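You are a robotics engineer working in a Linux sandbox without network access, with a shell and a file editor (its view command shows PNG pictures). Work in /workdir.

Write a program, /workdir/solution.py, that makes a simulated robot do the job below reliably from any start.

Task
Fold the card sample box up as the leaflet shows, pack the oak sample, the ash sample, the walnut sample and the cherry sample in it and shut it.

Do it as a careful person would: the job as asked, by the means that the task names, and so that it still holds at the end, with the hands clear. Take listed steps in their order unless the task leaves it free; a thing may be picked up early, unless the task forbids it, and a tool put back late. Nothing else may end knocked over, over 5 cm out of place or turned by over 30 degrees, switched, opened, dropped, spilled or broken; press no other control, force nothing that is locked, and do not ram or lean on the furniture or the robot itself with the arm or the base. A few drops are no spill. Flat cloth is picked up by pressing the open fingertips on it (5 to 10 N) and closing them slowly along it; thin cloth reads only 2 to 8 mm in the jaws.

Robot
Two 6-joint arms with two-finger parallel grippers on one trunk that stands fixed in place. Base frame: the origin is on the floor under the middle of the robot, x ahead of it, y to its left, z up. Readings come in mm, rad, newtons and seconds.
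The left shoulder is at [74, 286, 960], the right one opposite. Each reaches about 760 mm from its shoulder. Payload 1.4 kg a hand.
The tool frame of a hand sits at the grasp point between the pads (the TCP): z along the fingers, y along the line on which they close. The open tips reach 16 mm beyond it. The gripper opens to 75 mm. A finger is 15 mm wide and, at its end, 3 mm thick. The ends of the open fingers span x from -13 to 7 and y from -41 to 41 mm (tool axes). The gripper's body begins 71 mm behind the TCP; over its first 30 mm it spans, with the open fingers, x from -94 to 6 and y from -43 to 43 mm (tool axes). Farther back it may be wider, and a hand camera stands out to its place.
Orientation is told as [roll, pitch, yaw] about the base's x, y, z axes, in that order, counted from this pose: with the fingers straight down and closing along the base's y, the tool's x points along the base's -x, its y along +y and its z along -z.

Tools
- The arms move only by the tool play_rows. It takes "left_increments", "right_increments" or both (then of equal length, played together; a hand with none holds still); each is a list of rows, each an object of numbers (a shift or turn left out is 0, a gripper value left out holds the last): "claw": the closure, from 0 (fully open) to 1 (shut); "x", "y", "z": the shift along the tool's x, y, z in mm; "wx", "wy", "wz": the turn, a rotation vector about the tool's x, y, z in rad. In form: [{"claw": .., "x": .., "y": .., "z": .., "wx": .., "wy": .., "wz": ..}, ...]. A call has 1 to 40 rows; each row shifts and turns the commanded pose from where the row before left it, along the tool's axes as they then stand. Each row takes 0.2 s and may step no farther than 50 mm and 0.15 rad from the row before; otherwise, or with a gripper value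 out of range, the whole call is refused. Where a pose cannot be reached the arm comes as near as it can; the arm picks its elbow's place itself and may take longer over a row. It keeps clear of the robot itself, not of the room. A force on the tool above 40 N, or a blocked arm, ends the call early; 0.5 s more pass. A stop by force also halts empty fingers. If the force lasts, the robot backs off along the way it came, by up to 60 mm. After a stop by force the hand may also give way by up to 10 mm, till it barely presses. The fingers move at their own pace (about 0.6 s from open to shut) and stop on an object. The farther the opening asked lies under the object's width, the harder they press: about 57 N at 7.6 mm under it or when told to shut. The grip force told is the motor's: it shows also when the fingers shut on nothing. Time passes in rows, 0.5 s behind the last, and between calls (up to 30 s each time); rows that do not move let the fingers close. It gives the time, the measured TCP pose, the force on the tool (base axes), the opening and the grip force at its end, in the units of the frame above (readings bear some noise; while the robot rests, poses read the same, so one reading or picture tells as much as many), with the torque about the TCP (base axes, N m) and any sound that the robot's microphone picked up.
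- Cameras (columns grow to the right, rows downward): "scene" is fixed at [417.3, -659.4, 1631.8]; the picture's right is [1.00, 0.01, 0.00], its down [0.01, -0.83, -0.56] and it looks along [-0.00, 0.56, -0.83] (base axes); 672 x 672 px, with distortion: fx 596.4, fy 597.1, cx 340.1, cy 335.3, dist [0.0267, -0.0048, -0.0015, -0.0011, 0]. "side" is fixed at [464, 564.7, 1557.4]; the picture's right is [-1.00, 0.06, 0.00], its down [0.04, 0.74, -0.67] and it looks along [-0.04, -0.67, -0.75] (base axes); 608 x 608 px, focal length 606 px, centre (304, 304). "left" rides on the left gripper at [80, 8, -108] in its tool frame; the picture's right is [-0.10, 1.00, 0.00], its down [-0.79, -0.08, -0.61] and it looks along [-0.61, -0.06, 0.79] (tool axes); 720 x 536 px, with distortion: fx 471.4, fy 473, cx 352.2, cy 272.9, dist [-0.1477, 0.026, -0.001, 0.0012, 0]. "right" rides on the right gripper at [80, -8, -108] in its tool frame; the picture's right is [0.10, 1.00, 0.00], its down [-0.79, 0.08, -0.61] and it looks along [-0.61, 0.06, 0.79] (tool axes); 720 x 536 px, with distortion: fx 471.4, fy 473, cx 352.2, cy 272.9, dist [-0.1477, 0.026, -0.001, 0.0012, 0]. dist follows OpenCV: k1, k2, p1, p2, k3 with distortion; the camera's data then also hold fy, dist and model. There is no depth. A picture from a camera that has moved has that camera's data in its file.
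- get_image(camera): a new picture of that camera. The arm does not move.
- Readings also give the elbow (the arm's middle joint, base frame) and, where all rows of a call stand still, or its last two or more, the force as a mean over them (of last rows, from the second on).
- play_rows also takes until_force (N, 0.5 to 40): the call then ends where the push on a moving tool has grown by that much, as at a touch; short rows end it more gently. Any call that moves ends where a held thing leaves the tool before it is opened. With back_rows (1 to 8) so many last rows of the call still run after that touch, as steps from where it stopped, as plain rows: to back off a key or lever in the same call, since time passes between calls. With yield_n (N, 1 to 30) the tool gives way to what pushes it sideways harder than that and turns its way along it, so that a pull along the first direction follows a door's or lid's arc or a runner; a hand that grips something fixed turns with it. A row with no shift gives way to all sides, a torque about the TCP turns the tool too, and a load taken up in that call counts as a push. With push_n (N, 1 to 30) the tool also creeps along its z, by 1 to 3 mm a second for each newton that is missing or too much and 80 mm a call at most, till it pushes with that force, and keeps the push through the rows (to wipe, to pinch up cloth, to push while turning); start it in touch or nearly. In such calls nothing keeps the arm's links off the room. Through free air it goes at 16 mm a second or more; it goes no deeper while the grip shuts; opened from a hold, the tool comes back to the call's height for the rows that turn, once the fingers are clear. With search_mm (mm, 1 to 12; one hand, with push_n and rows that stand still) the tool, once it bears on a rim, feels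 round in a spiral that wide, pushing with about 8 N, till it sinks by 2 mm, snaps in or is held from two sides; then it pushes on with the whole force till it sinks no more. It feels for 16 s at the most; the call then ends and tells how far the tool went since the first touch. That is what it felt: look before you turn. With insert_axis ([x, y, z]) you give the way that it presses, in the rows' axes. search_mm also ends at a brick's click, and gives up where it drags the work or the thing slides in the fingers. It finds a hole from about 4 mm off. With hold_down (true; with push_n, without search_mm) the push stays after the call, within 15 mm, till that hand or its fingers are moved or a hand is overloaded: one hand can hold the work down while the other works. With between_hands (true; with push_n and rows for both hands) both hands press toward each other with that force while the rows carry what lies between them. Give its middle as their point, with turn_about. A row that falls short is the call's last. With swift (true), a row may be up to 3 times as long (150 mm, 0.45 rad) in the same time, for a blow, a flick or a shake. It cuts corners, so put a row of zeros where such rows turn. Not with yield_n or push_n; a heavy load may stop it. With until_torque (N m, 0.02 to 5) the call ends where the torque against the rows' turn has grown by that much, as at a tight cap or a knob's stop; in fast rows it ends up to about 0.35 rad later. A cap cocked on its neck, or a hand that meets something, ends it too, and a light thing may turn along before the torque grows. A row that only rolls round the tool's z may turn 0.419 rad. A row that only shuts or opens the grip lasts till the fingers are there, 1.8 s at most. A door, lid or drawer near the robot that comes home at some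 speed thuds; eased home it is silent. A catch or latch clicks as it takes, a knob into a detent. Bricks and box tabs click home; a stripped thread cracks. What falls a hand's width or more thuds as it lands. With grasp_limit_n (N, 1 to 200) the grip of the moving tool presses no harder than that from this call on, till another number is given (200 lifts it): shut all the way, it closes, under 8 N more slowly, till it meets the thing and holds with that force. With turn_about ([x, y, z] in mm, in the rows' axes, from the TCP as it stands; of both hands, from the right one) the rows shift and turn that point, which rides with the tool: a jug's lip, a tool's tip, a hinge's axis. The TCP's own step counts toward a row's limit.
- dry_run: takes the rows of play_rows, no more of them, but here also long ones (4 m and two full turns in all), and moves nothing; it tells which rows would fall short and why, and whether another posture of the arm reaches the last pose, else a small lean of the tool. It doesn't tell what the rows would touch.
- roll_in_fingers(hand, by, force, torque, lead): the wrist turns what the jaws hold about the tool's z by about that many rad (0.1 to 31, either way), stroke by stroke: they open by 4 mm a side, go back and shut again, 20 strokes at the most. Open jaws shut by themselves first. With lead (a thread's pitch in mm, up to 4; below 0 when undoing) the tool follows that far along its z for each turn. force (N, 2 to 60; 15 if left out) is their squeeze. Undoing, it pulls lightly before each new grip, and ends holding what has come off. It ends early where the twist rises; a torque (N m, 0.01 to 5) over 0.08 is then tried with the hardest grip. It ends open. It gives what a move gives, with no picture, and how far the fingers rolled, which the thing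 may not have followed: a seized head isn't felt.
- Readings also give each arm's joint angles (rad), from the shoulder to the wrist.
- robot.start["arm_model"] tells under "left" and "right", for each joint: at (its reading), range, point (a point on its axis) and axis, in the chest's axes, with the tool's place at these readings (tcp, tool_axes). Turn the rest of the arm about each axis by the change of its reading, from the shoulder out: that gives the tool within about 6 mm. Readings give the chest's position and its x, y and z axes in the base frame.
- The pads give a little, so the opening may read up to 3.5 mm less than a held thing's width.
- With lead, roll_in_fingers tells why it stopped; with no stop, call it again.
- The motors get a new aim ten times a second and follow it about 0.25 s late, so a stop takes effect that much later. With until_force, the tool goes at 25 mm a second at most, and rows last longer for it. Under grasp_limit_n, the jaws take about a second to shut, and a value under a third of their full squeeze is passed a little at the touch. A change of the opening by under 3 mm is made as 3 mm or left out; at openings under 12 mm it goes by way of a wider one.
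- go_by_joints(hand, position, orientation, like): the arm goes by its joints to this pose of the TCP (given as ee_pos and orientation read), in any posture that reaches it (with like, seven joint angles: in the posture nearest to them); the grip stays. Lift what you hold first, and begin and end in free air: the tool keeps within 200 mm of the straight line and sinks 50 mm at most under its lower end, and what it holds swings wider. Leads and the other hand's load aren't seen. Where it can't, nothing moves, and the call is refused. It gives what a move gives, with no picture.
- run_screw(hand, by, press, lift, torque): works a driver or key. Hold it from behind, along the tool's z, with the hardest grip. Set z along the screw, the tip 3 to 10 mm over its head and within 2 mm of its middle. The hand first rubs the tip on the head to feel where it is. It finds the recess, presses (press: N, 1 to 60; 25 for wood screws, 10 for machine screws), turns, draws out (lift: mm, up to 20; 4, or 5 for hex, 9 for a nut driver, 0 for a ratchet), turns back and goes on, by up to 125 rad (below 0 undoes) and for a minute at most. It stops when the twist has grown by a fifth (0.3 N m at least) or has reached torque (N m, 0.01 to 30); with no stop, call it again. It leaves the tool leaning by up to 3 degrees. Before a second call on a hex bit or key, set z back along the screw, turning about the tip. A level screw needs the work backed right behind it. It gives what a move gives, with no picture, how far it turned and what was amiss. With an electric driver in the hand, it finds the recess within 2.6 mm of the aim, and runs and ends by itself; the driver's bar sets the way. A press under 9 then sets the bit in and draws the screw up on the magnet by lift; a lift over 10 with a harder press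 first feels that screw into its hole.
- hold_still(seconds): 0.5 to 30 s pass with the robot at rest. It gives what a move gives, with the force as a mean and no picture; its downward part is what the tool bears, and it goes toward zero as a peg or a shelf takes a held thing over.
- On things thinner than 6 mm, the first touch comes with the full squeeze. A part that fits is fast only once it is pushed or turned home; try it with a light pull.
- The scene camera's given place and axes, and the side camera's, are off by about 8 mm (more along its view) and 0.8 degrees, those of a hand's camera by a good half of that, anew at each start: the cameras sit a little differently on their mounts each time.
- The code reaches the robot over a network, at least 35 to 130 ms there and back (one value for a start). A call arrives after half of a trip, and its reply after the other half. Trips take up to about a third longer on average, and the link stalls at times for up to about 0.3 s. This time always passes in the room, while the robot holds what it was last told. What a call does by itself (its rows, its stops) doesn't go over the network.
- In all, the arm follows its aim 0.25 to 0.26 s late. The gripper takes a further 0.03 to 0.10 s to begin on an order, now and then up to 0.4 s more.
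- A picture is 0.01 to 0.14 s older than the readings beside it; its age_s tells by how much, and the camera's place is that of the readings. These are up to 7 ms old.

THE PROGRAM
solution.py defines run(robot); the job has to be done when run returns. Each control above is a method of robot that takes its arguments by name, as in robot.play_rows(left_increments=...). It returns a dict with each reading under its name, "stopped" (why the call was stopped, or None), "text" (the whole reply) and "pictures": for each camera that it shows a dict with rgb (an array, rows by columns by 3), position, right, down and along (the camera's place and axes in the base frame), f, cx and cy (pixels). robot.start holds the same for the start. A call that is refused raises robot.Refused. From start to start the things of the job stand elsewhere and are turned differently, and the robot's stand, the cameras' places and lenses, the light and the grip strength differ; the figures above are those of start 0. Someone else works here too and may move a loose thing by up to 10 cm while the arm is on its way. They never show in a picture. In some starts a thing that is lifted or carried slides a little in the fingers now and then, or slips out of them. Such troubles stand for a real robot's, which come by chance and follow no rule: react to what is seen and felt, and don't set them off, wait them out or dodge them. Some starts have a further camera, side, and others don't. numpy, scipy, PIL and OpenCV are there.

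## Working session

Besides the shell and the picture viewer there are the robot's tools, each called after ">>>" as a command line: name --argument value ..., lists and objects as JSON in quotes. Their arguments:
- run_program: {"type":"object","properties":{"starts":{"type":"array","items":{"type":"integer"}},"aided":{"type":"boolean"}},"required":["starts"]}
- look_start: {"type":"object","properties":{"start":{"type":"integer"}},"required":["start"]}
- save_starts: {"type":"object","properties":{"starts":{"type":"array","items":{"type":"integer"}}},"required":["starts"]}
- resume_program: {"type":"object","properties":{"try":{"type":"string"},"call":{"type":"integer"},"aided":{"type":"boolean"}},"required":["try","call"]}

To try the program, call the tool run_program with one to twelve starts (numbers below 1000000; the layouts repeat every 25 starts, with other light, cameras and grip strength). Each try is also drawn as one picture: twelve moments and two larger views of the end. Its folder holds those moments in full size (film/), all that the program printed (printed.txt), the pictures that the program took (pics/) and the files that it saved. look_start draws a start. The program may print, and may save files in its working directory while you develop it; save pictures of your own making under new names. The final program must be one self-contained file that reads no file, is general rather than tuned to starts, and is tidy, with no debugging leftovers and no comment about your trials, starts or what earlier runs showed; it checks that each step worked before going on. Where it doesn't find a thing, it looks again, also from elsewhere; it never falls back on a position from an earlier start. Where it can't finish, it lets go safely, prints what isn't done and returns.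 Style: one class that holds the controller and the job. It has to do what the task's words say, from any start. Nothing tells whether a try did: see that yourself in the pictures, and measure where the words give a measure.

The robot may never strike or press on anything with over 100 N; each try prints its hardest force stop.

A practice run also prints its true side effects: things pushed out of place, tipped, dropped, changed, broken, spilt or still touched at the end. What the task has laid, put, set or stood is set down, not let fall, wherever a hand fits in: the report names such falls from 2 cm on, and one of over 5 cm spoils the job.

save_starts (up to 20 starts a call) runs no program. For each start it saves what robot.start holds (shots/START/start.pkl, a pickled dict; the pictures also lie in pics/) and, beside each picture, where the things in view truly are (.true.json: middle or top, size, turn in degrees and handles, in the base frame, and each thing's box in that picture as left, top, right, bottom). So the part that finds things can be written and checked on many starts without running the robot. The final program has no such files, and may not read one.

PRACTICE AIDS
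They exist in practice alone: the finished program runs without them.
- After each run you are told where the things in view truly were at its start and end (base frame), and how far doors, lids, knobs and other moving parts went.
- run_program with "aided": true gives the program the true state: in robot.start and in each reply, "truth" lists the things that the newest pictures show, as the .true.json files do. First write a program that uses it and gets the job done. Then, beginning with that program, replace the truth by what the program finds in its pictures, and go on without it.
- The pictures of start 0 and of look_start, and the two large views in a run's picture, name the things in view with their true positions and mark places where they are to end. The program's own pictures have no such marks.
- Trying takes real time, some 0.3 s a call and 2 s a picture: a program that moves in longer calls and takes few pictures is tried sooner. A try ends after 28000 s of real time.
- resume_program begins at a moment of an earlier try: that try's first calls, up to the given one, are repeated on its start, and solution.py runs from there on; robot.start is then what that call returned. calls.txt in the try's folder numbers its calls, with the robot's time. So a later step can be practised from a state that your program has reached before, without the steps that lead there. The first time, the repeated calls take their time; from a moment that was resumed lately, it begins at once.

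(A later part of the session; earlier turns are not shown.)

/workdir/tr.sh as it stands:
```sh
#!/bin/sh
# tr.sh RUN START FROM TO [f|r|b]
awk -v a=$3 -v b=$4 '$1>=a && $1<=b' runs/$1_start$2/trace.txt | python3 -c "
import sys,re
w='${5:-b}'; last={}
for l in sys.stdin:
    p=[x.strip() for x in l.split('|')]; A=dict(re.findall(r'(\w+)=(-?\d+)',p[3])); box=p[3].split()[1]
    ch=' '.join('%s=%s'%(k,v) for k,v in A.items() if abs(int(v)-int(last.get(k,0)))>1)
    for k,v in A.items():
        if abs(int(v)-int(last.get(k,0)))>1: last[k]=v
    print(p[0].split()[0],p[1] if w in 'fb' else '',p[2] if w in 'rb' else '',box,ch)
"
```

View /workdir/runs/093_start623/film.png

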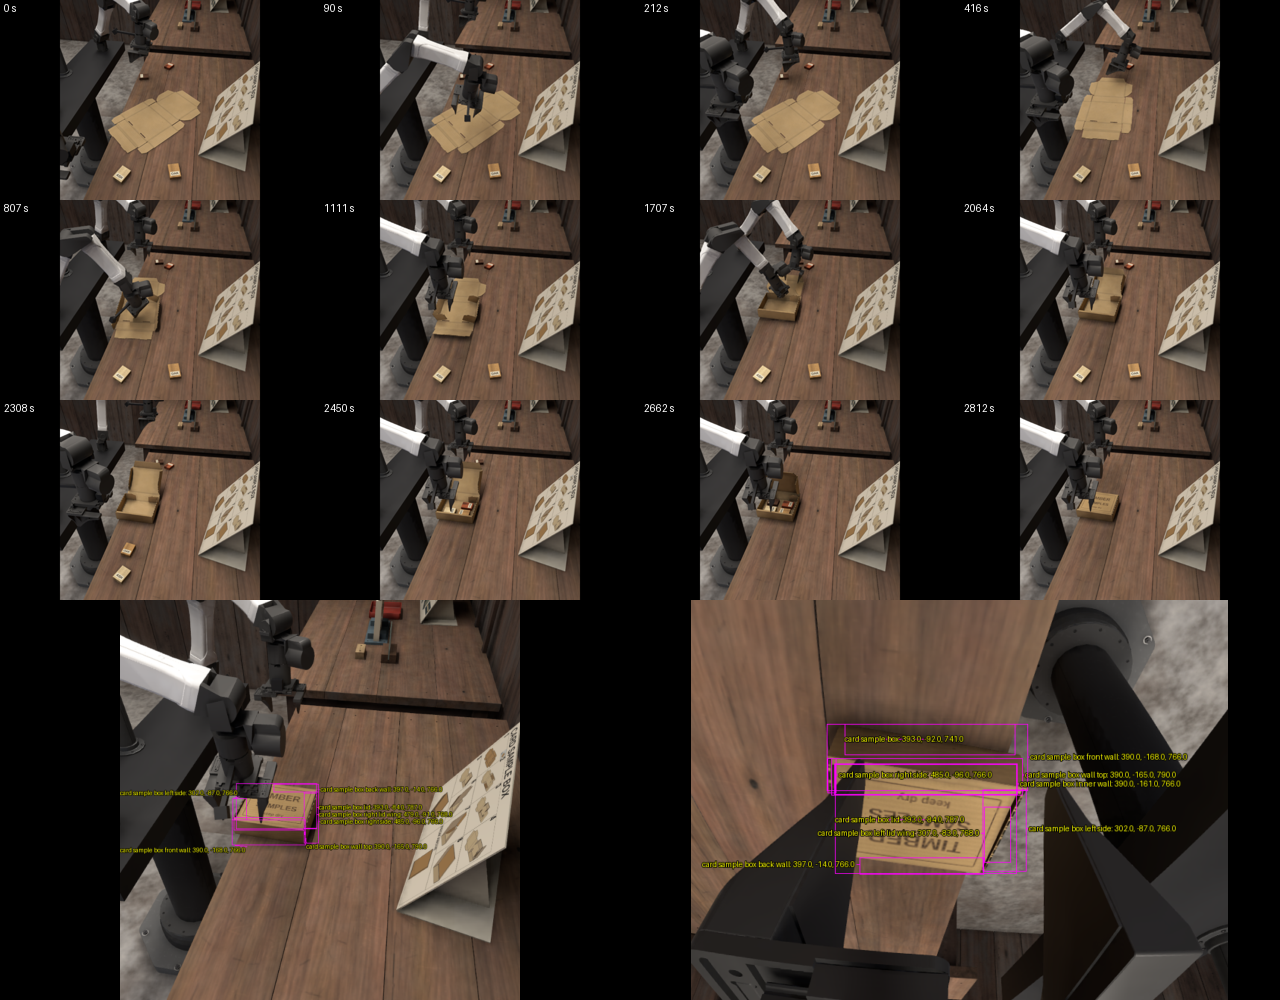

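```bash
cd /workdir; cat runs/093_start623/steps.txt; ./tr.sh 093 623 1518 1600 b | cut -c1-170
```

```text
1176 folding the near wing 215s
1209 folding the flap 263s
1346 raising the back wall 522s
1417 packing the oak sample 607s
1448 packing the ash sample 641s
1482 packing the cherry sample 674s
1515 packing the walnut sample 709s
1518 p[0,-80,30] e[-3,3,-2] F[0,-1,2] w[0,0,0] g0/41 p[-42,282,180] e[1,-1,0] F[1,0,-5] w[0,0,0] g75/0 [-1,1,0] fw=89 wt=87 iw=92 lid=3 flap=47 fs=89 ffe=90 ns=89 nfe=90 
1519 p[0,-80,30] e[-3,2,-1] F[0,-3,3] w[0,-1,1] g0/41 p[-42,282,180] e[1,-1,0] F[1,0,-5] w[0,0,0] g75/0 [-1,1,0] 
1520 p[0,-80,30] e[-1,1,-1] F[0,-4,4] w[0,-2,1] g0/41 p[-42,282,180] e[1,-1,0] F[1,0,-5] w[0,0,0] g75/0 [-1,1,0] 
1521 p[0,-80,30] e[1,-1,0] F[0,-3,3] w[0,-2,2] g0/40 p[-42,282,180] e[1,0,0] F[1,0,-5] w[0,0,0] g75/0 [-1,1,0] 
1522 p[0,-80,30] e[2,-1,0] F[0,-3,3] w[0,-2,2] g0/41 p[0,324,190] e[-1,-2,0] F[1,1,1] w[0,0,0] g75/0 [-1,1,0] fbe=89 nbe=84
1523 p[0,-80,30] e[2,-1,0] F[0,-3,3] w[0,-2,2] g0/40 p[0,249,110] e[0,-3,1] F[0,0,0] w[0,0,0] g75/0 [-1,1,0] 
1524 p[0,-80,30] e[3,-1,0] F[0,-3,3] w[0,-2,2] g0/41 p[0,234,110] e[0,-5,4] F[0,0,1] w[0,-1,1] g75/0 [-1,1,0] 
1525 p[0,-80,30] e[3,-1,1] F[0,-3,3] w[0,-2,2] g0/40 p[0,224,121] e[-1,-1,0] F[0,0,0] w[0,0,0] g75/0 [-1,2,0] Fw=101
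1526 p[0,-80,30] e[3,-1,1] F[0,-3,3] w[0,-2,2] g0/41 p[0,215,132] e[0,0,2] F[0,0,0] w[0,1,1] g75/0 [-1,2,0] 
1527 p[0,-80,30] e[3,-1,1] F[0,-3,3] w[0,-2,2] g0/40 p[0,205,143] e[0,1,0] F[0,-1,-1] w[0,0,0] g75/0 [-1,2,0] 
1528 p[0,-80,30] e[3,-1,1] F[0,-3,3] w[0,-2,2] g0/41 p[0,194,151] e[0,1,1] F[0,-1,-1] w[0,0,0] g75/0 [-1,2,0] 
1529 p[0,-80,30] e[3,-1,1] F[0,-3,3] w[0,-2,2] g0/40 p[0,182,160] e[1,0,-1] F[0,-1,-1] w[0,0,0] g75/0 [-1,2,0] 
1530 p[0,-80,30] e[3,-1,1] F[0,-3,3] w[0,-2,2] g0/41 p[0,170,168] e[0,0,-1] F[0,-1,0] w[0,0,0] g75/0 [-1,2,0] lid=5
1531 p[0,-80,30] e[3,-1,1] F[0,-3,3] w[0,-2,2] g0/40 p[0,154,163] e[0,0,0] F[1,-2,-1] w[0,0,0] g75/0 [-1,2,0] 
1532 p[0,-80,30] e[3,-1,1] F[0,-3,3] w[0,-2,2] g0/41 p[0,138,158] e[1,0,0] F[1,-3,-2] w[0,0,0] g75/0 [0,1,0] 
1533 p[0,-80,30] e[4,-1,1] F[0,-3,3] w[0,-2,2] g0/41 p[0,122,153] e[0,1,-2] F[1,-2,-1] w[0,0,0] g75/0 [-1,1,0] 
1534 p[0,-80,30] e[4,-1,1] F[0,-3,3] w[0,-2,2] g0/41 p[0,111,154] e[-1,0,0] F[1,-2,-1] w[0,0,0] g75/0 [-1,1,0] bw=72 lid=7
1535 p[0,-80,30] e[4,-1,1] F[0,-3,3] w[0,-2,2] g0/41 p[0,99,154] e[-2,0,-1] F[1,-2,-1] w[0,0,0] g75/0 [-1,1,0] bw=77
1536 p[0,-80,30] e[4,-1,1] F[0,-3,3] w[0,-2,2] g0/40 p[0,87,154] e[-1,1,-2] F[1,-3,-1] w[0,0,0] g75/0 [-1,1,0] bw=81
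1537 p[0,-80,30] e[4,-1,1] F[0,-3,3] w[0,-2,2] g0/41 p[0,72,150] e[1,1,0] F[1,-3,-2] w[0,0,0] g75/0 [0,-1,0] bw=86
1538 p[0,-80,30] e[4,-1,1] F[0,-3,3] w[0,-2,2] g0/41 p[0,58,145] e[0,0,0] F[1,-3,-1] w[0,-1,0] g75/0 [0,-1,0] bw=90 lid=11
1539 p[0,-80,30] e[4,-1,1] F[0,-3,3] w[0,-2,2] g0/41 p[0,49,138] e[1,3,-2] F[1,-4,-2] w[0,-1,-1] g75/0 [0,-1,0] lid=16
1540 p[0,-80,30] e[4,-1,1] F[0,-3,3] w[0,-2,2] g0/41 p[0,40,131] e[0,2,-1] F[1,-4,-2] w[0,-1,-1] g75/0 [0,-1,0] lid=24
1541 p[0,-80,30] e[4,-1,1] F[0,-3,3] w[0,-2,2] g0/41 p[0,35,121] e[0,-3,4] F[1,-3,-2] w[0,-2,-1] g75/0 [0,-1,0] lid=32
1542 p[0,-80,30] e[4,-1,1] F[0,-3,3] w[0,-2,2] g0/41 p[0,30,111] e[1,-4,6] F[1,-3,-3] w[0,-1,-1] g75/0 [0,-1,0] lid=38 nbe=90
1543 p[0,-80,30] e[4,-1,1] F[0,-3,3] w[0,-2,2] g0/40 p[0,28,102] e[1,-4,5] F[1,-3,-4] w[0,-1,-2] g75/0 [0,-1,0] lid=45
1544 p[0,-80,30] e[4,-1,1] F[0,-3,3] w[0,-2,2] g0/40 p[0,26,93] e[1,-3,4] F[1,-3,-5] w[0,0,-2] g75/0 [0,-1,0] lid=52
1545 p[0,-80,30] e[4,-1,1] F[0,-3,3] w[0,-2,2] g0/41 p[0,23,77] e[1,-3,3] F[1,-2,-5] w[0,0,-2] g75/0 [0,-1,0] lid=67
1546 p[0,-80,30] e[4,-1,2] F[0,-3,3] w[0,-2,2] g0/40 p[0,23,73] e[0,-2,0] F[1,-1,-4] w[0,0,-3] g69/0 [0,-1,0] lid=74
1547 p[0,-80,30] e[4,-1,2] F[0,-3,3] w[0,-2,2] g0/41 p[0,23,73] e[1,-1,1] F[0,0,-4] w[0,1,-2] g69/1 [0,-1,0] 
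1548 p[0,-105,85] e[1,3,0] F[0,-1,0] w[0,0,0] g0/41 p[0,23,73] e[1,0,0] F[0,-1,-4] w[0,1,-2] g69/1 [0,0,0] 
1549 p[0,-100,85] e[-1,2,-1] F[0,-1,1] w[0,0,0] g0/41 p[0,23,73] e[1,0,0] F[0,0,-4] w[0,1,-2] g69/1 [0,0,0] 
1550 p[0,-100,85] e[0,1,-1] F[0,-1,2] w[0,0,1] g0/41 p[0,23,73] e[1,0,0] F[0,0,-4] w[0,1,-2] g69/0 [0,0,0] 
1551 p[0,-96,85] e[-1,2,-1] F[0,-1,2] w[0,0,1] g0/41 p[0,23,73] e[0,0,0] F[0,-1,-4] w[0,0,-3] g69/1 [0,0,0] 
1552 p[0,-93,85] e[-2,1,-1] F[0,-1,2] w[0,0,1] g0/41 p[0,23,73] e[-1,-1,0] F[0,-1,-3] w[0,0,-3] g69/1 [0,0,0] 
1553 p[0,-91,82] e[3,4,0] F[0,0,1] w[0,0,1] g0/40 p[0,23,73] e[0,-1,0] F[0,-1,-3] w[0,0,-3] g69/1 [0,0,0] 
1554 p[0,-89,79] e[2,3,0] F[0,0,-1] w[0,0,1] g0/41 p[0,23,73] e[0,-1,0] F[0,-1,-3] w[0,-1,-2] g69/1 [-1,0,0] lid=76
1555 p[0,-86,76] e[1,2,0] F[0,1,0] w[0,0,2] g0/40 p[0,23,73] e[1,0,-1] F[0,-1,-2] w[0,-1,-2] g69/1 [-1,0,0] flap=53
1556 p[0,-83,73] e[1,1,1] F[-1,1,0] w[0,0,2] g0/41 p[0,23,73] e[0,0,-1] F[0,-1,-1] w[0,-1,-2] g69/0 [-1,0,0] lid=78
1557 p[0,-80,70] e[-1,1,-1] F[0,0,2] w[0,0,1] g0/40 p[0,23,73] e[-1,1,-1] F[0,-1,-1] w[0,-1,-2] g69/0 [-2,3,0] bw=86 lid=82 flap=58
1558 p[0,-76,67] e[-2,1,1] F[0,0,1] w[0,0,2] g0/41 p[0,23,73] e[-1,0,-1] F[0,-1,-1] w[0,-1,-2] g69/0 [-2,7,0] 
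1559 p[0,-73,66] e[-1,0,1] F[0,1,1] w[0,0,2] g0/40 p[0,23,73] e[-1,0,0] F[1,-2,-1] w[0,-1,-2] g69/0 [-2,9,0] flap=60
1560 p[0,-69,65] e[-2,-1,0] F[1,1,1] w[0,0,1] g0/40 p[0,23,73] e[-1,0,-1] F[1,-2,-1] w[0,-1,-2] g69/0 [-2,9,0] flap=64
1561 p[0,-66,64] e[-2,-4,1] F[1,2,0] w[0,1,1] g0/41 p[0,23,73] e[-1,1,-1] F[1,-2,0] w[0,-1,-2] g69/0 [-2,9,0] 
1562 p[0,-62,63] e[-2,-7,1] F[1,4,-2] w[0,1,1] g0/41 p[0,23,73] e[-1,1,-1] F[1,-2,0] w[0,-1,-2] g69/1 [-2,9,0] flap=66
1563 p[0,-58,62] e[-2,-11,1] F[1,7,-3] w[1,3,-1] g0/41 p[0,23,73] e[-1,1,-1] F[1,-2,0] w[0,-1,-2] g69/1 [-2,10,0] fw=91
1564 p[0,-57,57] e[-1,-8,1] F[2,8,-3] w[1,5,-2] g0/41 p[0,22,71] e[-1,3,0] F[1,-5,-6] w[0,-2,-4] g69/1 [-1,12,0] 
1565 p[0,-57,51] e[-1,-7,2] F[2,8,-4] w[1,6,-3] g0/41 p[0,22,69] e[-1,3,2] F[1,-7,-8] w[0,-3,-6] g69/1 [-1,12,0] 
1566 p[0,-57,51] e[-1,-7,1] F[1,9,-5] w[1,6,-3] g0/40 p[0,21,67] e[-2,4,4] F[2,-9,-11] w[1,-5,-8] g69/0 [-1,12,0] 
1567 p[0,-57,51] e[-1,-8,0] F[1,10,-5] w[1,6,-3] g0/41 p[0,20,65] e[-3,3,6] F[3,-11,-14] w[1,-6,-10] g69/2 [-1,12,0] bw=88 flap=68
1568 p[0,-57,51] e[-1,-8,-1] F[1,10,-5] w[1,6,-2] g0/40 p[0,19,63] e[-3,3,8] F[3,-12,-15] w[1,-7,-11] g70/4 [-1,12,0] lid=80
1569 p[0,-57,51] e[-1,-9,-1] F[1,10,-4] w[0,6,-2] g0/40 p[0,19,61] e[-3,2,9] F[3,-12,-16] w[1,-7,-11] g70/5 [-1,12,0] bw=90
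1570 p[0,-55,51] e[-1,-11,-1] F[1,11,-4] w[0,6,-2] g0/41 p[0,20,64] e[-3,3,5] F[3,-10,-11] w[1,-7,-10] g70/5 [-1,12,0] 
1571 p[0,-53,50] e[-1,-12,-1] F[1,12,-5] w[0,6,-2] g0/40 p[0,21,66] e[-2,2,3] F[3,-9,-8] w[1,-7,-9] g70/5 [-1,12,0] 
1572 p[0,-51,50] e[-1,-14,-1] F[1,13,-6] w[0,6,-2] g0/41 p[0,22,69] e[-2,2,-1] F[2,-8,-5] w[1,-7,-8] g70/4 [-1,12,0] 
1573 p[0,-51,50] e[-1,-14,-1] F[1,13,-6] w[0,6,-2] g0/41 p[0,21,67] e[-2,2,2] F[3,-10,-10] w[1,-7,-8] g70/4 [-1,12,0] 
1574 p[0,-51,50] e[-1,-14,-1] F[1,13,-7] w[0,6,-2] g0/41 p[0,20,65] e[-2,2,4] F[3,-11,-12] w[1,-7,-9] g70/3 [-1,12,0] 
1575 p[0,-51,50] e[-1,-14,-1] F[1,12,-6] w[0,6,-2] g0/40 p[0,19,63] e[-3,3,6] F[3,-12,-13] w[1,-7,-10] g70/3 [-1,12,0] 
1576 p[0,-51,50] e[-1,-14,-1] F[1,12,-6] w[0,6,-2] g0/40 p[0,19,61] e[-3,3,9] F[3,-13,-15] w[1,-7,-11] g69/2 [-1,12,0] 
1577 p[0,-50,51] e[-1,-16,-2] F[1,12,-5] w[0,6,-2] g0/40 p[0,20,64] e[-2,3,5] F[3,-10,-10] w[1,-7,-10] g69/3 [-1,12,0] 
1578 p[0,-48,53] e[-1,-17,-4] F[1,12,-4] w[0,7,-2] g0/40 p[0,21,66] e[-2,3,2] F[3,-9,-8] w[1,-7,-9] g70/3 [-1,12,0] 
1579 p[0,-47,54] e[-1,-19,-5] F[1,12,-3] w[0,7,-2] g0/41 p[0,22,69] e[-2,3,-1] F[3,-9,-6] w[1,-7,-7] g70/3 [-1,12,0] 
1580 p[0,-47,54] e[-1,-18,-5] F[1,12,-3] w[0,7,-1] g0/41 p[0,21,67] e[-2,2,2] F[3,-11,-10] w[1,-8,-8] g70/4 [-1,12,0] 
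1581 p[0,-47,54] e[-1,-19,-5] F[1,13,-3] w[0,7,-1] g0/40 p[0,20,65] e[-2,3,4] F[3,-12,-12] w[1,-8,-9] g70/3 [-1,12,0] 
1582 p[0,-47,54] e[-1,-19,-6] F[1,13,-3] w[0,7,-1] g0/41 p[0,19,63] e[-3,3,6] F[3,-12,-14] w[1,-7,-10] g70/3 [-1,12,0] 
1583 p[0,-47,54] e[-1,-19,-6] F[1,13,-3] w[0,7,-1] g0/40 p[0,19,61] e[-3,3,8] F[3,-13,-15] w[1,-7,-11] g69/2 [-1,12,0] 
1584 p[0,-47,52] e[-1,-18,-3] F[1,13,-4] w[0,7,-1] g0/40 p[0,20,64] e[-2,4,5] F[3,-11,-10] w[1,-7,-10] g69/2 [-1,12,0] 
1585 p[0,-47,49] e[-1,-18,-1] F[1,14,-6] w[0,7,-1] g0/40 p[0,21,66] e[-2,3,2] F[3,-9,-7] w[1,-7,-8] g70/4 [-1,12,0] 
1586 p[0,-47,47] e[-1,-18,1] F[1,14,-7] w[0,7,-2] g0/41 p[0,22,69] e[-1,3,-1] F[2,-8,-5] w[1,-7,-7] g70/4 [-1,13,0] 
1587 p[0,-47,47] e[-1,-18,1] F[1,14,-8] w[0,6,-2] g0/41 p[0,21,67] e[-1,2,2] F[2,-10,-9] w[1,-8,-8] g70/3 [-1,13,0] 
1588 p[0,-47,47] e[-1,-18,1] F[1,14,-8] w[0,6,-2] g0/40 p[0,20,65] e[-2,3,4] F[2,-11,-12] w[1,-8,-9] g70/3 [-1,13,0] 
1589 p[0,-47,47] e[-1,-18,1] F[1,14,-8] w[0,6,-2] g0/40 p[0,19,63] e[-2,3,6] F[3,-12,-13] w[1,-7,-10] g69/2 [-1,13,0] 
1590 p[0,-47,47] e[-1,-18,1] F[1,14,-7] w[0,6,-2] g0/40 p[0,19,61] e[-3,4,8] F[3,-13,-15] w[1,-7,-11] g69/1 [0,13,0] 
1591 p[0,-160,120] e[-2,1,-1] F[0,-3,4] w[0,0,0] g0/40 p[0,19,61] e[-1,4,4] F[1,-4,-6] w[0,-1,-5] g69/1 [-1,12,0] lid=85
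1592 p[0,-160,120] e[-2,1,-1] F[0,-3,4] w[0,0,0] g0/40 p[0,17,56] e[-2,3,7] F[1,-5,-11] w[0,-1,-7] g72/1 [-1,12,0] flap=31
1593 p[0,-160,120] e[-2,1,-1] F[0,-3,4] w[0,0,0] g0/41 p[0,17,51] e[-3,1,13] F[3,-8,-18] w[1,-2,-12] g75/0 [-1,11,0] lid=87 flap=23
1594 p[0,-160,120] e[-2,1,-1] F[0,-3,4] w[0,0,0] g0/41 p[0,17,51] e[-5,0,13] F[2,-5,-24] w[0,0,-18] g75/0 [-1,11,0] flap=5
1595 p[0,-160,120] e[-1,0,-1] F[0,-3,4] w[0,0,0] g0/40 p[0,47,141] e[-1,0,-3] F[0,1,1] w[0,0,0] g75/0 [-1,9,0] fw=89 bw=68 lid=58 flap=23 nbe=88
1596 p[0,-160,120] e[-1,0,-1] F[0,-3,4] w[0,0,0] g0/40 p[-42,282,180] e[2,-2,2] F[2,1,-8] w[0,0,0] g75/0 [-1,8,-1] lid=53
1597 p[0,-160,120] e[-1,0,-1] F[0,-3,4] w[0,0,0] g0/41 p[-42,282,180] e[2,-1,2] F[2,1,-8] w[0,0,0] g75/0 [-1,8,-1] 
1598 p[-4,-187,180] e[-2,3,-2] F[-1,-1,2] w[0,0,0] g0/41 p[-42,282,180] e[2,-1,1] F[2,1,-7] w[0,0,0] g75/0 [-1,9,0] bw=52
1599 p[-4,-187,180] e[-3,3,-2] F[0,-1,2] w[0,0,0] g75/0 p[-42,282,180] e[2,-1,1] F[2,1,-7] w[0,0,0] g75/0 [-1,9,0] 
```

```bash
cd /workdir && cat src/3b_track.py; head -12 runs/092_start623/log.txt | cut -c1-220
```

```text
    def probe(self, view):
        """Rays through a view's pixels around the box, and how much each of them shows card, and lit card."""
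        lens, middle = view.lens, carry(self.box_frame(), (0, 70, 40)) - view.pose[:3, 3]
        step = max(2, round(4 * lens['f'] / size(middle)))
        rows, columns = (cells.ravel() for cells in np.mgrid[:view.card.shape[0]:step, :view.card.shape[1]:step])
        matrix = np.array([[lens['f'], 0, lens['cx']], [0, lens.get('fy', lens['f']), lens['cy']], [0, 0, 1]])
        flat = cv2.undistortPoints(np.float32(np.c_[columns, rows]), matrix, np.array(lens.get('dist', np.zeros(5))))
        rays = unit(np.c_[flat[:, 0], np.ones(len(flat))]) @ view.pose[:3, :3].T
        light, card = view.colour[rows, columns, 2], view.card[rows, columns]
        card = card - 0.5 * (1 - view.brown[rows, columns]) * (light > -0.5)
        near = (size(np.cross(rays, middle)) < 260) & (abs(card) > 0.2)
        if view.camera not in self.card_light and (card > 0.5).any():
            self.card_light[view.camera] = np.median(light[card > 0.5])
        lit = np.clip((light - self.card_light.get(view.camera, 0) + 0.27) / 0.15, -1, 1) * (card > 0.5)
        return SimpleNamespace(view=view, eye=view.pose[:3, 3], rays=rays[near], card=card[near], lit=lit[near])

    def scan(self, probes, ranges, inertia=0):
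        """Try these angles of these hinges; keep those that put card, light, shade and edges where they are seen."""
        names, panels = riding_on(ranges), self.posed(self.place, self.angles)
        others = {name: pose for name, pose in panels.items() if name not in names}
        grounds = [self.first_hits(others, probe.eye, probe.rays) for probe in probes]

        def likeness(guess):
            panels = self.posed(self.place, {**self.angles, **guess})
            score = -inertia * sum(abs(angle - self.angles[name]) for name, angle in guess.items())
            for probe, ground in zip(probes, grounds):
                hits = self.first_hits({name: panels[name] for name in names}, probe.eye, probe.rays)
                depth, facing = np.where(hits[0] < ground[0], hits, ground)
                score += (probe.card + 0.3 * probe.lit * np.clip((facing - 0.55) / 0.3, -1, 1))[depth < np.inf].sum()
                rim = self.contours(probe.view, panels, names)
                offset, strength = self.find_edges(probe.view, rim, 4)
                shown = probe.view.brown[tuple(np.int32(rim.pixels[:, ::-1] - 3 * rim.normals[:, ::-1]).T)]
                score += 1.5 * (strength * np.exp(-(offset / 4) ** 2) - 0.35 * shown).sum()
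            return score

        guesses = [dict(zip(ranges, angles)) for angles in product(*ranges.values())]
        if 'front wall' in ranges and 'inner wall' in ranges:
            guesses = [{**guess, 'wall top': guess['inner wall'] ** 2 / 90} for guess in guesses]
        self.angles.update(max(guesses, key=likeness))

    def track(self, views, hinges):
        """Fit the model to new views, after work on these hinges; tell the share of its outline that they bear out."""
        def camera_spread(view):
            return [1.5] * 3 + [0.003] * 3 if view.camera in HANDS else [0.5] * 3 + [0.001] * 3

        swung = [name for name in riding_on(hinges) if name not in self.locked]
        loose = [name for name in HINGES if name not in self.locked and (name in swung or abs(self.angles[name]) > 2)]
        self.fit(views, (24, 16, 10, 6, 4, 3), (15, 15, 4), camera_spread, (), set(PANELS) - set(swung))
        probes, chief = [self.probe(view) for view in views], [name for name in hinges if name != 'wall top']
        sides = [name for name in loose if 'side' in name]
        for name in sides:
            self.scan(probes, {name: self.angles[name] + np.arange(-24, 25, 3)}, 0.5)
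        if chief:
            self.scan(probes, {name: range(0, 96, 5) if chief[1:] else range(0, 126, 3) for name in chief})
        for name in swung + sides + chief:
            step = 1 if name in ('back wall', 'lid') else 3
            angles = np.minimum(self.angles[name] + step * np.arange(-12, 13), 93 if name in ROLL else 130)
            self.scan(probes, {name: angles}, 0.2 if name in hinges else 0.5)
        self.fit(views, (8, 5, 3, 2), (3, 3, 1), camera_spread, loose)
        return self.agreement(views)

    def agreement(self, views):
        """The share of the model's outline that lies on an edge, leaving out what the robot may hide."""
        panels, agreeing = self.posed(self.place, self.angles), []
        for view in views:
            rim = self.contours(view, panels, PANELS)
            offset, strength = self.find_edges(view, rim, 2)
            on_card = view.card[tuple(np.int32(rim.pixels[:, ::-1] - 3 * rim.normals[:, ::-1]).T)] > 0.4
            agreeing.extend(((strength > 0.3) & (abs(offset) < 1.5))[rim.outer & on_card])
        return sum(agreeing) / max(len(agreeing), 150)
calib place err [ 1.  -0.7 -0. ] | l n6 res [1.8 6.4 2.6] cam [ 7.1 -0.   3.3] | r n12 res [1.1 0.3 0.5] cam [-0.2 -1.7  3.9]
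edge trusted ['scene', 'side'] 4
edge 313 home [429,-115,93]
samples err ['[0,-2,0]', '[24,9,0]', '[0,1,0]', '[12,1,-1]']
  S 98 walnut 0.88 err [0,5,0] moved [-12,4] True
  S 100 walnut 0.76 err [2,7,0] moved [2,2] True
samples err ['[3,-3,-1]']
171 slide> [8,-1,-4]  | 
194 slide> [5,6,1]  | 
calib place err [-0.2 -2.6 -0.1] | l n13 res [1.4 2.2 2.8] cam [ 3.8 -5.3 10. ] | r n21 res [1.  0.4 0.5] cam [-0.4 -2.5  4.8]
edge trusted ['scene', 'side'] 4
samples err ['[1,1,0]', '[1,9,0]', '[1,2,1]', '[-1,10,0]']
```

```bash
cd /workdir && cat src/4_calib.py; cat t7.py; cat ov.py
```

```text
    # ------------------------------------------------------------------ calibration

    def register(self, view):
        """Correct a view's pose by the flat blank; tell how surely, or None if it shows too little of it."""
        place = self.place
        seems, _ = self.locate([view], place[:2], (72, 72), place[2] + np.arange(-9, 10, 3))
        view.pose = self.box_frame() @ invert(self.box_frame(seems)) @ view.pose
        share, doubt = self.fit([view], (30, 20, 12, 8, 5, 3, 2, 2), [1e-3] * 3, lambda _: [12] * 3 + [0.04] * 3)
        self.place = place
        return doubt if share > 0.65 else None

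    def calibrate(self):
        """Find the arms' errors, and the blank's places, that best explain all sightings of the blank."""
        places = {sighting.round: sighting.place for sighting in self.sightings}
        guess = np.concatenate([self.arms[hand].error for hand in HANDS] + list(places.values()))
        floor = np.diag([0.6] * 3 + [0.002] * 3) ** 2
        whiteners = [np.linalg.cholesky(np.linalg.inv(sighting.doubt + floor)).T for sighting in self.sightings]

        def unpack(values):
            return dict(zip(HANDS, values[:48].reshape(2, 24))), dict(zip(places, values[48:].reshape(-1, 3)))

        def misses(values):
            errors, found = unpack(values)
            parts = [(error - ERROR_MEAN) / ERROR_SPREAD for error in errors.values()]
            parts += [(self.corrected(hand, NEUTRAL, self.gravity(hand, NEUTRAL), errors[hand])
                       - self.chain(hand, NEUTRAL)[0])[:2, 3] / 6 for hand in HANDS]
            parts += [(found[key] - places[key]) / (30, 30, 2) for key in places]
            for sighting, whitener in zip(self.sightings, whiteners):
                expected = self.camera_pose(sighting.view, errors[sighting.view.camera])
                parts.append(whitener @ difference(self.box_frame(found[sighting.round]) @ sighting.seen, expected))
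            return np.concatenate(parts)

        scale = np.r_[ERROR_SPREAD, ERROR_SPREAD, np.tile((15, 15, 2), len(places))]
        errors, found = unpack(least_squares(misses, guess, loss='soft_l1', f_scale=2, x_scale=scale, ftol=1e-3).x)
        for hand in HANDS:
            self.arms[hand].error = errors[hand]
            self.arms[hand].way = Way(self.true_pose(hand), self.arms[hand].way.gap)
        for sighting in self.sightings:
            sighting.place = self.place = found[sighting.round]
            sighting.view.pose = self.box_frame() @ sighting.seen
from ov import *
np.set_printoptions(precision=3,suppress=True,linewidth=200)
D=pickle.load(open('v/cal3.pkl','rb')); s=BoxPacker.__new__(BoxPacker)
P0=np.array([390,0,800.])
def m0(h,v,e,z): return s.corrected(h,v.joints,v.torque,e)
def links(h,v,e,z):
    arm=s.arms[h]; q=v.joints+e[:6]+e[6:12]*v.torque; P=np.eye(4); L=z.reshape(6,3)*300
    for i in range(6): P=P@hinge_turn(arm.points[i],arm.axes[i],q[i]-arm.zero[i])@frame(origin=L[i])
    return stand_error(e)@P@arm.tool
def sines(h,v,e,z): q=v.joints; return s.corrected(h,q+z[:6]*np.sin(q)+z[6:]*np.cos(q),v.torque,e)
def sines2(h,v,e,z): q=v.joints; return s.corrected(h,q+z[:6]*np.sin(2*q)+z[6:]*np.cos(2*q),v.torque,e)
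def comp(h,v,e,z):
    q=v.joints; J=s.jacobian(h,q)[1]; d=J[:3]@e[:6]; dq=np.r_[np.linalg.solve(J[:3,:3],d),0,0,0]
    return s.corrected(h,q-z[0]*10*dq,v.torque,e)
def comp2(h,v,e,z):
    q=v.joints; J=s.jacobian(h,q)[1]; d=J[:3]@e[:6]; dq=np.linalg.pinv(J[:3])@d
    return s.corrected(h,q-z[0]*10*dq,v.torque,e)
def cyl(h,v,e,z):
    T=m0(h,v,e,z); R=np.c_[heading(-np.degrees(v.joints[0])),heading(90-np.degrees(v.joints[0])),UP]
    return frame(origin=R@z.reshape(3,3)@(R.T@(T[:3,3]-s.arms[h].points[0])-[400,0,-120]))@T
def quad(h,v,e,z):
    T=m0(h,v,e,z); return frame(origin=z[:9].reshape(3,3)@(T[:3,3]-P0)+z[9:].reshape(3,2)@T[:2,2]*300)@T
for m,n in((links,18),(sines,12),(sines2,12),(comp,1),(comp2,1),(cyl,9),(quad,15)):
  print(m.__name__)
  for f,h,arm,X in (D[0],D[2]):
    s.arms={h:arm}; sp=np.r_[ERROR_SPREAD[:18],[15]*3,[.01]*3,[.1]*n]; z0=np.r_[ERROR_MEAN,np.zeros(n)]
    res=lambda z:np.array([difference(T,m(h,v,z[:24],z[24:])@v.mount@nudge(z[12:18])) for v,T in X])
    r=least_squares(lambda z:np.r_[(res(z)/([1]*3+[.003]*3)).ravel(),(z-z0)/sp],z0,x_scale=sp,ftol=1e-4); z=r.x
    print('  cost %.0f'%r.cost,'off',z[:6],'base',z[18:21].round(),'z',z[24:].round(2))
"""helpers: load saved light views, draw overlays"""
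import glob,pickle,sys,numpy as np,cv2
from wrap import *
from PIL import Image
def load(s,d,v):
    v=copy.copy(v); calls=[int(l.split()[0]) for l in open(d+'/calls.txt') if 'get_image' in l]
    pics=sorted(glob.glob(d+'/pics/*.png'),key=lambda f:int(os.path.basename(f).split('_')[0])); f=[pics[calls.index(v.lens['call'])-len(calls)]]; assert v.camera in f[0][-10:]
    v.lens=dict(v.lens,rgb=np.array(Image.open(f[0]).convert('RGB'))); s.read_colours(v); return v
def draw(s,v,place,angles,col=(0,255,0),im=None,k=1):
    im=cv2.resize(np.ascontiguousarray(v.lens['rgb']),None,fx=k,fy=k,interpolation=cv2.INTER_CUBIC) if im is None else im
    r=s.contours(v,s.posed(place,angles),PANELS)
    for p,o in zip(r.pixels,r.outer): cv2.circle(im,tuple(np.int32(((p+.5)*k-.5)*16)),14,col if o else (255,0,255),-1,cv2.LINE_AA,4)
    return im
def save(ims,cols=2,f='v/a.png'):
    h=max(i.shape[0] for i in ims); w=max(i.shape[1] for i in ims); ims=[np.pad(i,((0,h-i.shape[0]),(0,w-i.shape[1]),(0,0))) for i in ims]
    ims+=[ims[0]*0]*(-len(ims)%cols); Image.fromarray(np.vstack([np.hstack(ims[i:i+cols]) for i in range(0,len(ims),cols)])).save(f)
```

```bash
cd /workdir && grep -H "^calib" runs/0{64,66,67,68,81,82,92}_*/log.txt | sed 's/runs.//; s/.log.txt:calib place err//' | awk 'NR%2==0' | cut -c1-170; sed -n 19,140p src/6_survey.py
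```

```text
064_start1 [ 1.  -0.   0.2] | l n15 res [0.4 0.3 0.3] cam [-2.5 -0.3  0.7] | r n14 res [0.5 0.4 0.4] cam [-0.3 -2.1  2.8]
064_start19 [ 0.5 -0.3 -0.2] | l n14 res [0.9 0.4 0.5] cam [-2.2  0.1 11.3] | r n15 res [0.5 0.4 0.4] cam [ 1.1 -1.3 -0.5]
064_start23 [ 0.8 -2.2 -0.2] | l n14 res [1.4 1.9 0.7] cam [ 5.5 -5.8 -5.7] | r n30 res [0.6 0.3 0.4] cam [-4.   4.  -4.3]
064_start4 [ -0.5   0.3 359.9] | l n14 res [0.3 0.4 0.5] cam [ 4.5 -1.5 -3. ] | r n15 res [0.6 0.2 0.4] cam [ 4.9  0.2 11.2]
064_start7 [-0.2 -0.6  0.4] | l n14 res [0.8 0.8 0.3] cam [-1.7 -3.7 -1.1] | r n15 res [0.3 0.5 0.4] cam [ 4.8 -3.4 -4.1]
064_start8 [  0.    1.2 360.2] | l n14 res [0.3 0.6 0.5] cam [ 0.4 -3.9 -2. ] | r n13 res [0.2 0.6 0.4] cam [-1.8 -0.2  0.9]
066_start0 [-0.7 -1.2  0.2] | l n13 res [0.4 0.8 0.5] cam [-2.2 -3.4  0.1] | r n15 res [0.4 0.3 0.5] cam [-1.   4.4  1.7]
066_start10 [ 0.2 -0.2  0.1] | l n14 res [0.5 0.4 0.4] cam [-2.   5.  10.4] | r n15 res [0.4 0.3 0.4] cam [-1.9 -4.   7.1]
066_start11 [ 1.6 -0.6  0.3] | l n13 res [0.9 0.6 0.7] cam [-0.4  0.3  4.6] | r n13 res [0.5 0.3 0.4] cam [-3.9 -4.6  5.9]
066_start14 [ 1.1 -0.2  0.2] | l n18 res [1.1 0.5 0.6] cam [-2.6  0.2 -3.3] | r n17 res [0.8 0.6 0.3] cam [ 1.   4.2 -9.9]
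066_start15 [ 0.1 -0.7  0.2] | l n13 res [1.1 0.5 0.7] cam [-1.3  2.6  6.7] | r n15 res [0.2 0.3 0.3] cam [-1.3 -3.6 -1.4]
066_start16 [  0.5   0.4 359.9] | l n20 res [0.8 0.7 0.5] cam [-0.9  0.5  6.1] | r n18 res [1.2 0.9 0.6] cam [-4.   0.5  2.3]
066_start27 [-0.8 -1.7  0.1] | l n15 res [1.2 0.9 0.3] cam [-0.2  0.9 -3. ] | r n13 res [0.6 0.4 0.5] cam [-0.1 -1.5  2. ]
066_start30 [-0.4 -0.8 -0.1] | l n15 res [0.7 0.6 0.6] cam [-3.3  3.1  6.3] | r n14 res [0.4 0.3 0.2] cam [ 2.4  1.1 -2.1]
066_start31 [-0.7 -0.2  0.1] | l n15 res [0.5 0.3 0.6] cam [ 0.2  3.1 -2.9] | r n15 res [0.3 0.5 0.3] cam [ 3.5 -1.5  9.1]
066_start9 [-0.1 -0.7 -0.1] | l n15 res [0.6 0.7 0.5] cam [-2.9 -1.8  4.5] | r n15 res [0.2 0.4 0.4] cam [-1.7 -1.9  0.2]
067_start0 [-0.3 -1.3 -0.1] | l n13 res [0.8 0.8 0.4] cam [-2.1 -3.5 -0.1] | r n15 res [0.4 0.4 0.3] cam [-1.   4.4  1.6]
067_start10 [ 0.1 -0.4  0. ] | l n14 res [0.4 0.4 0.2] cam [-2.   5.  10.3] | r n15 res [0.4 0.2 0.3] cam [-2.  -4.1  7.1]
067_start13 [-0.5 -1.  -0.3] | l n23 res [1.1 0.7 0.5] cam [0.1 0.5 1.7] | r n18 res [0.6 0.6 0.4] cam [ 5.1 -2.4  6.7]
067_start15 [ 0.2 -0.7 -0.1] | l n13 res [1.3 0.7 0.8] cam [-1.1  2.6  6.9] | r n15 res [0.2 0.3 0.3] cam [-1.3 -3.6 -1.4]
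067_start17 [ 0.9 -0.5  0. ] | l n15 res [0.4 0.3 0.3] cam [-1.3 -0.9  2.9] | r n15 res [0.6 0.4 0.3] cam [ 3.2  4.3 -1.7]
067_start27 [-0.7 -1.6 -0.1] | l n24 res [1.1 0.7 0.6] cam [-0.3  0.5 -2.8] | r n18 res [0.4 0.4 0.5] cam [-0.1 -1.4  2.2]
067_start30 [-1.  -1.  -0.1] | l n15 res [0.8 0.4 0.5] cam [-3.5  2.9  6.5] | r n14 res [0.4 0.1 0.3] cam [ 2.5  0.9 -2.1]
067_start31 [-0.7 -0.  -0. ] | l n15 res [0.6 0.6 0.5] cam [ 0.3  3.2 -3.1] | r n15 res [0.3 0.5 0.3] cam [ 3.6 -1.4  9. ]
068_start18 [ -0.2   0.7 360. ] | l n15 res [0.4 0.3 0.7] cam [-1.4 -2.5 -4.3] | r n15 res [0.6 0.5 0.3] cam [-3.3 -1.   5.7]
068_start20 [ 0.3 -1.6 -0.2] | l n13 res [0.7 0.3 0.5] cam [ 0.5  0.5 -2.2] | r n15 res [0.2 0.4 0.5] cam [-2.9  3.6 -2.6]
068_start21 [-0.4 -1.  -0. ] | l n15 res [0.3 0.3 0.3] cam [2.2 0.1 2.7] | r n15 res [0.4 0.5 0.5] cam [ 7.5 -4.4  3.1]
068_start22 [-0.2  0.  -0.1] | l n15 res [0.9 0.7 0.7] cam [1.2 1.2 0.2] | r n14 res [0.3 0.4 0.6] cam [-0.9 -3.4 -3.3]
068_start24 [ 0. -1.  0.] | l n15 res [0.4 0.5 0.4] cam [ 2.5 -2.  -0.8] | r n15 res [0.3 0.3 0.4] cam [-5.4 -1.4  3.9]
068_start28 [1.3 0.  0.1] | l n14 res [0.8 0.9 0.3] cam [ 0.9 -2.6  6.3] | r n15 res [0.5 0.5 0.4] cam [-0.8 -2.5 -3.3]
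068_start33 [ -0.1   1.6 360.3] | l n20 res [0.3 0.7 0.5] cam [-2.1  2.1 -1.8] | r n16 res [0.2 0.5 0.6] cam [-2.1 -0.3 -2.1]
068_start41 [  0.6   0.2 359.9] | l n13 res [0.4 0.4 0.3] cam [1.6 0.9 1.5] | r n13 res [1.2 1.1 0.6] cam [ 0.7 -1.3 -0.4]
081_start501 [ 1.   0.7 -0. ] | l n15 res [0.8 0.4 0.6] cam [-0.3  3.7  3.6] | r n14 res [0.5 0.5 0.6] cam [-2.5 -3.4 -6.1]
081_start503 [1.3 0.4 0.1] | l n15 res [0.9 0.7 0.8] cam [-2.8 -3.8  3.3] | r n14 res [0.6 0.4 0.5] cam [-1.1  2.9 -3.1]
081_start504 [ -0.5   0.7 359.9] | l n14 res [0.3 0.4 0.6] cam [  1.3  -1.3 -10.9] | r n15 res [0.7 0.4 0.5] cam [-1.2  1.1 -3.1]
081_start505 [-0.8 -0.4 -0.1] | l n15 res [0.6 0.7 0.4] cam [-0.7 -0.2 -5.1] | r n14 res [0.1 0.3 0.2] cam [ 0.1  0.1 10.3]
081_start507 [ 0.2 -0.7 -0. ] | l n14 res [0.9 0.6 0.3] cam [-0.6  2.4 -7. ] | r n15 res [0.3 0.3 0.4] cam [ 1.7 -0.5  7.6]
081_start510 [ 0.3 -0.5  0.1] | l n15 res [0.7 0.5 0.4] cam [-1.2 -3.6 -3.1] | r n15 res [0.2 0.4 0.3] cam [-0.4 -4.9  6.6]
081_start515 [ 0.2 -1.1 -0. ] | l n13 res [0.6 0.7 0.8] cam [-6.9 -5.5 -8.5] | r n15 res [0.4 0.5 0.3] cam [ 0.9 -1.5 -2.9]
081_start518 [  0.3   0.6 360. ] | l n15 res [0.2 0.5 0.5] cam [ 1.6  2.5 -0.2] | r n14 res [0.3 0.4 0.4] cam [-1.8 -2.3 -2. ]
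082_start505 [-0.5 -0.5 -0.1] | l n15 res [0.5 0.5 0.5] cam [-0.5 -0.3 -4.9] | r n15 res [0.4 0.3 0.1] cam [-0.1  0.1 10.3]
082_start508 [  0.2   1.1 360.5] | l n21 res [0.5 0.6 0.8] cam [2.8 2.6 6.2] | r n17 res [0.6 0.5 0.4] cam [ 0.8 -0.6  4.8]
082_start516 [  0.3  -0.2 359.7] | l n13 res [0.3 0.2 0.4] cam [ 0.6 -4.8  4.9] | r n13 res [1.2 1.2 0.6] cam [ 4.7 -2.2 -4.7]
082_start522 [-0.4 -0.2  0.2] | l n15 res [0.7 0.6 0.6] cam [-0.8 -3.  -4.3] | r n14 res [0.4 0.4 0.4] cam [ 8.  -3.9  4.1]
082_start528 [ 1.7  0.  -0.2] | l n14 res [0.7 0.6 0.6] cam [-1.   1.5 -0.6] | r n15 res [0.3 0.5 0.6] cam [ 2.4 -0.1 -0.9]
082_start535 [ 0.4 -0.9 -0.1] | l n15 res [0.5 0.7 0.4] cam [ 0.7 -5.4 -9.3] | r n15 res [0.5 0.3 0.5] cam [0.7 2.3 7.3]
092_start623 [-0.2 -2.6 -0.1] | l n13 res [1.4 2.2 2.8] cam [ 3.8 -5.3 10. ] | r n21 res [1.  0.4 0.5] cam [-0.4 -2.5  4.8]
    def corners(self, place=None):
        panels = self.posed(self.place if place is None else place, self.angles)
        return np.concatenate([carry(pose, SLABS[name].corners) for name, pose in panels.items()])

    def retire(self, hand):
        """Take a hand to its own end of the box, from where its camera sees the whole of it."""
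        goal = self.stance(*WATCH[hand == self.rear], gap=75, place=self.home)
        if abs(self.arms[hand].way.pose - goal.pose).max() > 0.01:
            self.travel(hand, goal._replace(gap=None))
            self.move({hand: goal})

    @staticmethod
    def lookout(hand, x, y, side):
        sign = 1 if hand == 'left' else -1
        return Way(tool_pose(np.array([x, sign * y, TABLE + 250]), -UP, heading(sign * side)), 75)

    def look_out(self, lookout):
        """Take both hands to a lookout, and a picture with each of the fixed cameras."""
        for hand in HANDS:
            self.travel(hand, self.lookout(hand, *lookout))
        return [self.photo(camera) for camera in self.fixed_cameras]

    def look(self, hinges=()):
        """Fit the model to new pictures from both ends, seeking the box more widely if need be; give the views."""
        place, angles = self.place, dict(self.angles)
        for attempt in range(3):
            if attempt == 2:
                self.find_blank()
            for hand in HANDS:
                self.retire(hand)
            views = [self.photo(camera) for camera in (*HANDS, *self.trusted)]
            if attempt == 1:
                self.place, _ = self.locate(views, place[:2], (120, 120), place[2] + np.arange(-48, 49, 4))
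            if self.track(views, hinges) > 0.73 - 0.04 * attempt:
                return views
            self.angles = dict(angles)
        raise RuntimeError('the box does not look as it should')

    # ------------------------------------------------------------------ the survey

    def find_blank(self):
        for lookout in LOOKOUTS:
            found = [self.locate([view], np.array([450, 0]), (200, 360), range(0, 360, 6)) + (view,)
                     for view in self.look_out(lookout)]
            self.place, score, view = max(found, key=lambda match: match[1])
            if score > 0.6:
                self.fit([view], (8, 5, 3, 2), (10, 10, 5), lambda _: [1e-3] * 3 + [1e-6] * 3)
                return
        raise RuntimeError('the blank is nowhere to be seen')

    def sight_blank(self, count, lift):
        """Calibrate all cameras and both arms on the flat blank, and start again if it is moved meanwhile."""
        for _ in range(3):
            self.find_blank()
            before, sightings = self.place, []
            for hand, stances in zip((self.front, self.rear), SIGHTS):
                for stance in stances[:count]:
                    self.travel(hand, raised(self.stance(*stance, gap=75, place=self.home), lift))
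                    view = self.photo(hand)
                    doubt = self.register(view)
                    if doubt is not None:
                        sightings.append(SimpleNamespace(view=view, doubt=doubt, round=len(self.sightings),
                                                         place=before, seen=invert(self.box_frame()) @ view.pose))
                self.travel(hand, self.lookout(hand, *LOOKOUTS[0]))
            self.find_blank()
            if size(self.place[:2] - before[:2]) < 8 and abs(wrap(self.place[2] - before[2])) < 2:
                self.sightings += sightings
                if all(sum(seen.view.camera == hand for seen in self.sightings) >= 4 for hand in HANDS):
                    self.calibrate()
                    self.calibrate_fixed_cameras()
                    return
            count += 3
        raise RuntimeError('the hand cameras do not see the blank well enough')

    def calibrate_fixed_cameras(self):
        """Correct each fixed camera by the blank, from a lookout where the arms leave enough of it in sight."""
        self.trusted = []
        for lookout in LOOKOUTS:
            for view in self.look_out(lookout):
                if view.camera not in self.trusted and self.register(view) is not None and self.agreement([view]) > 0.8:
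                    self.fixed_cameras[view.camera] = invert(view.told) @ view.pose
                    self.trusted.append(view.camera)
            if len(self.trusted) == len(self.fixed_cameras):
                return

    def find_table_edge(self):
        """The x of the table's near edge, from the pictures that were taken over the table."""
        grid, votes = self.grid((260, 0), (110, 450), 2), 0
        for view in (sighting.view for sighting in self.sightings if sighting.view.pose[0, 3] > 300):
            table = self.top_down(view, view.card < -0.3, grid)
            floor = self.top_down(view, view.colour[..., 1] < -0.3, grid)
            votes = votes + (table[3:] * floor[:-3]).sum(1)
        return grid[np.argmax(gaussian_filter1d(votes, 1)), 0, 0] + 3

    def survey(self):
        """Find the blank and choose its first working place, with its near edges well on or well off the table."""
        for hand in HANDS:
            self.resync(hand)
        self.find_blank()
        self.mirror = 1 if sin(self.place[2]) > 0 else -1
        self.rear, self.front = HANDS[::self.mirror]
        self.home = self.bench = np.array([390.0, -115 * self.mirror, 93 * self.mirror])
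        self.sight_blank(6, 70)
        edge = self.table_edge = self.find_table_edge()
        self.home = np.r_[max(390, edge + 159) if edge < 264 else np.clip(390, edge + 116, edge + 122), self.bench[1:]]

    def find_samples(self, woods):
        """Search the whole table for these samples, from one lookout after the other."""
        tiles = [(x, y) for x in (370, 620) for y in range(-560, 600, 224)]
        for wood in woods:
            self.samples.pop(wood, None)
        for lookout in LOOKOUTS:
            views = self.look_out(lookout) + [self.photo(hand) for hand in HANDS]
            for wood in (wood for wood in woods if wood not in self.samples):
                score, place = max((self.spot(view, wood, tile) for view in views for tile in tiles),
                                   key=lambda match: match[0])
                if score > 0.77:
                    self.samples[wood] = place
            if all(wood in self.samples for wood in woods):
                return
        raise RuntimeError('a sample is nowhere to be seen')
```

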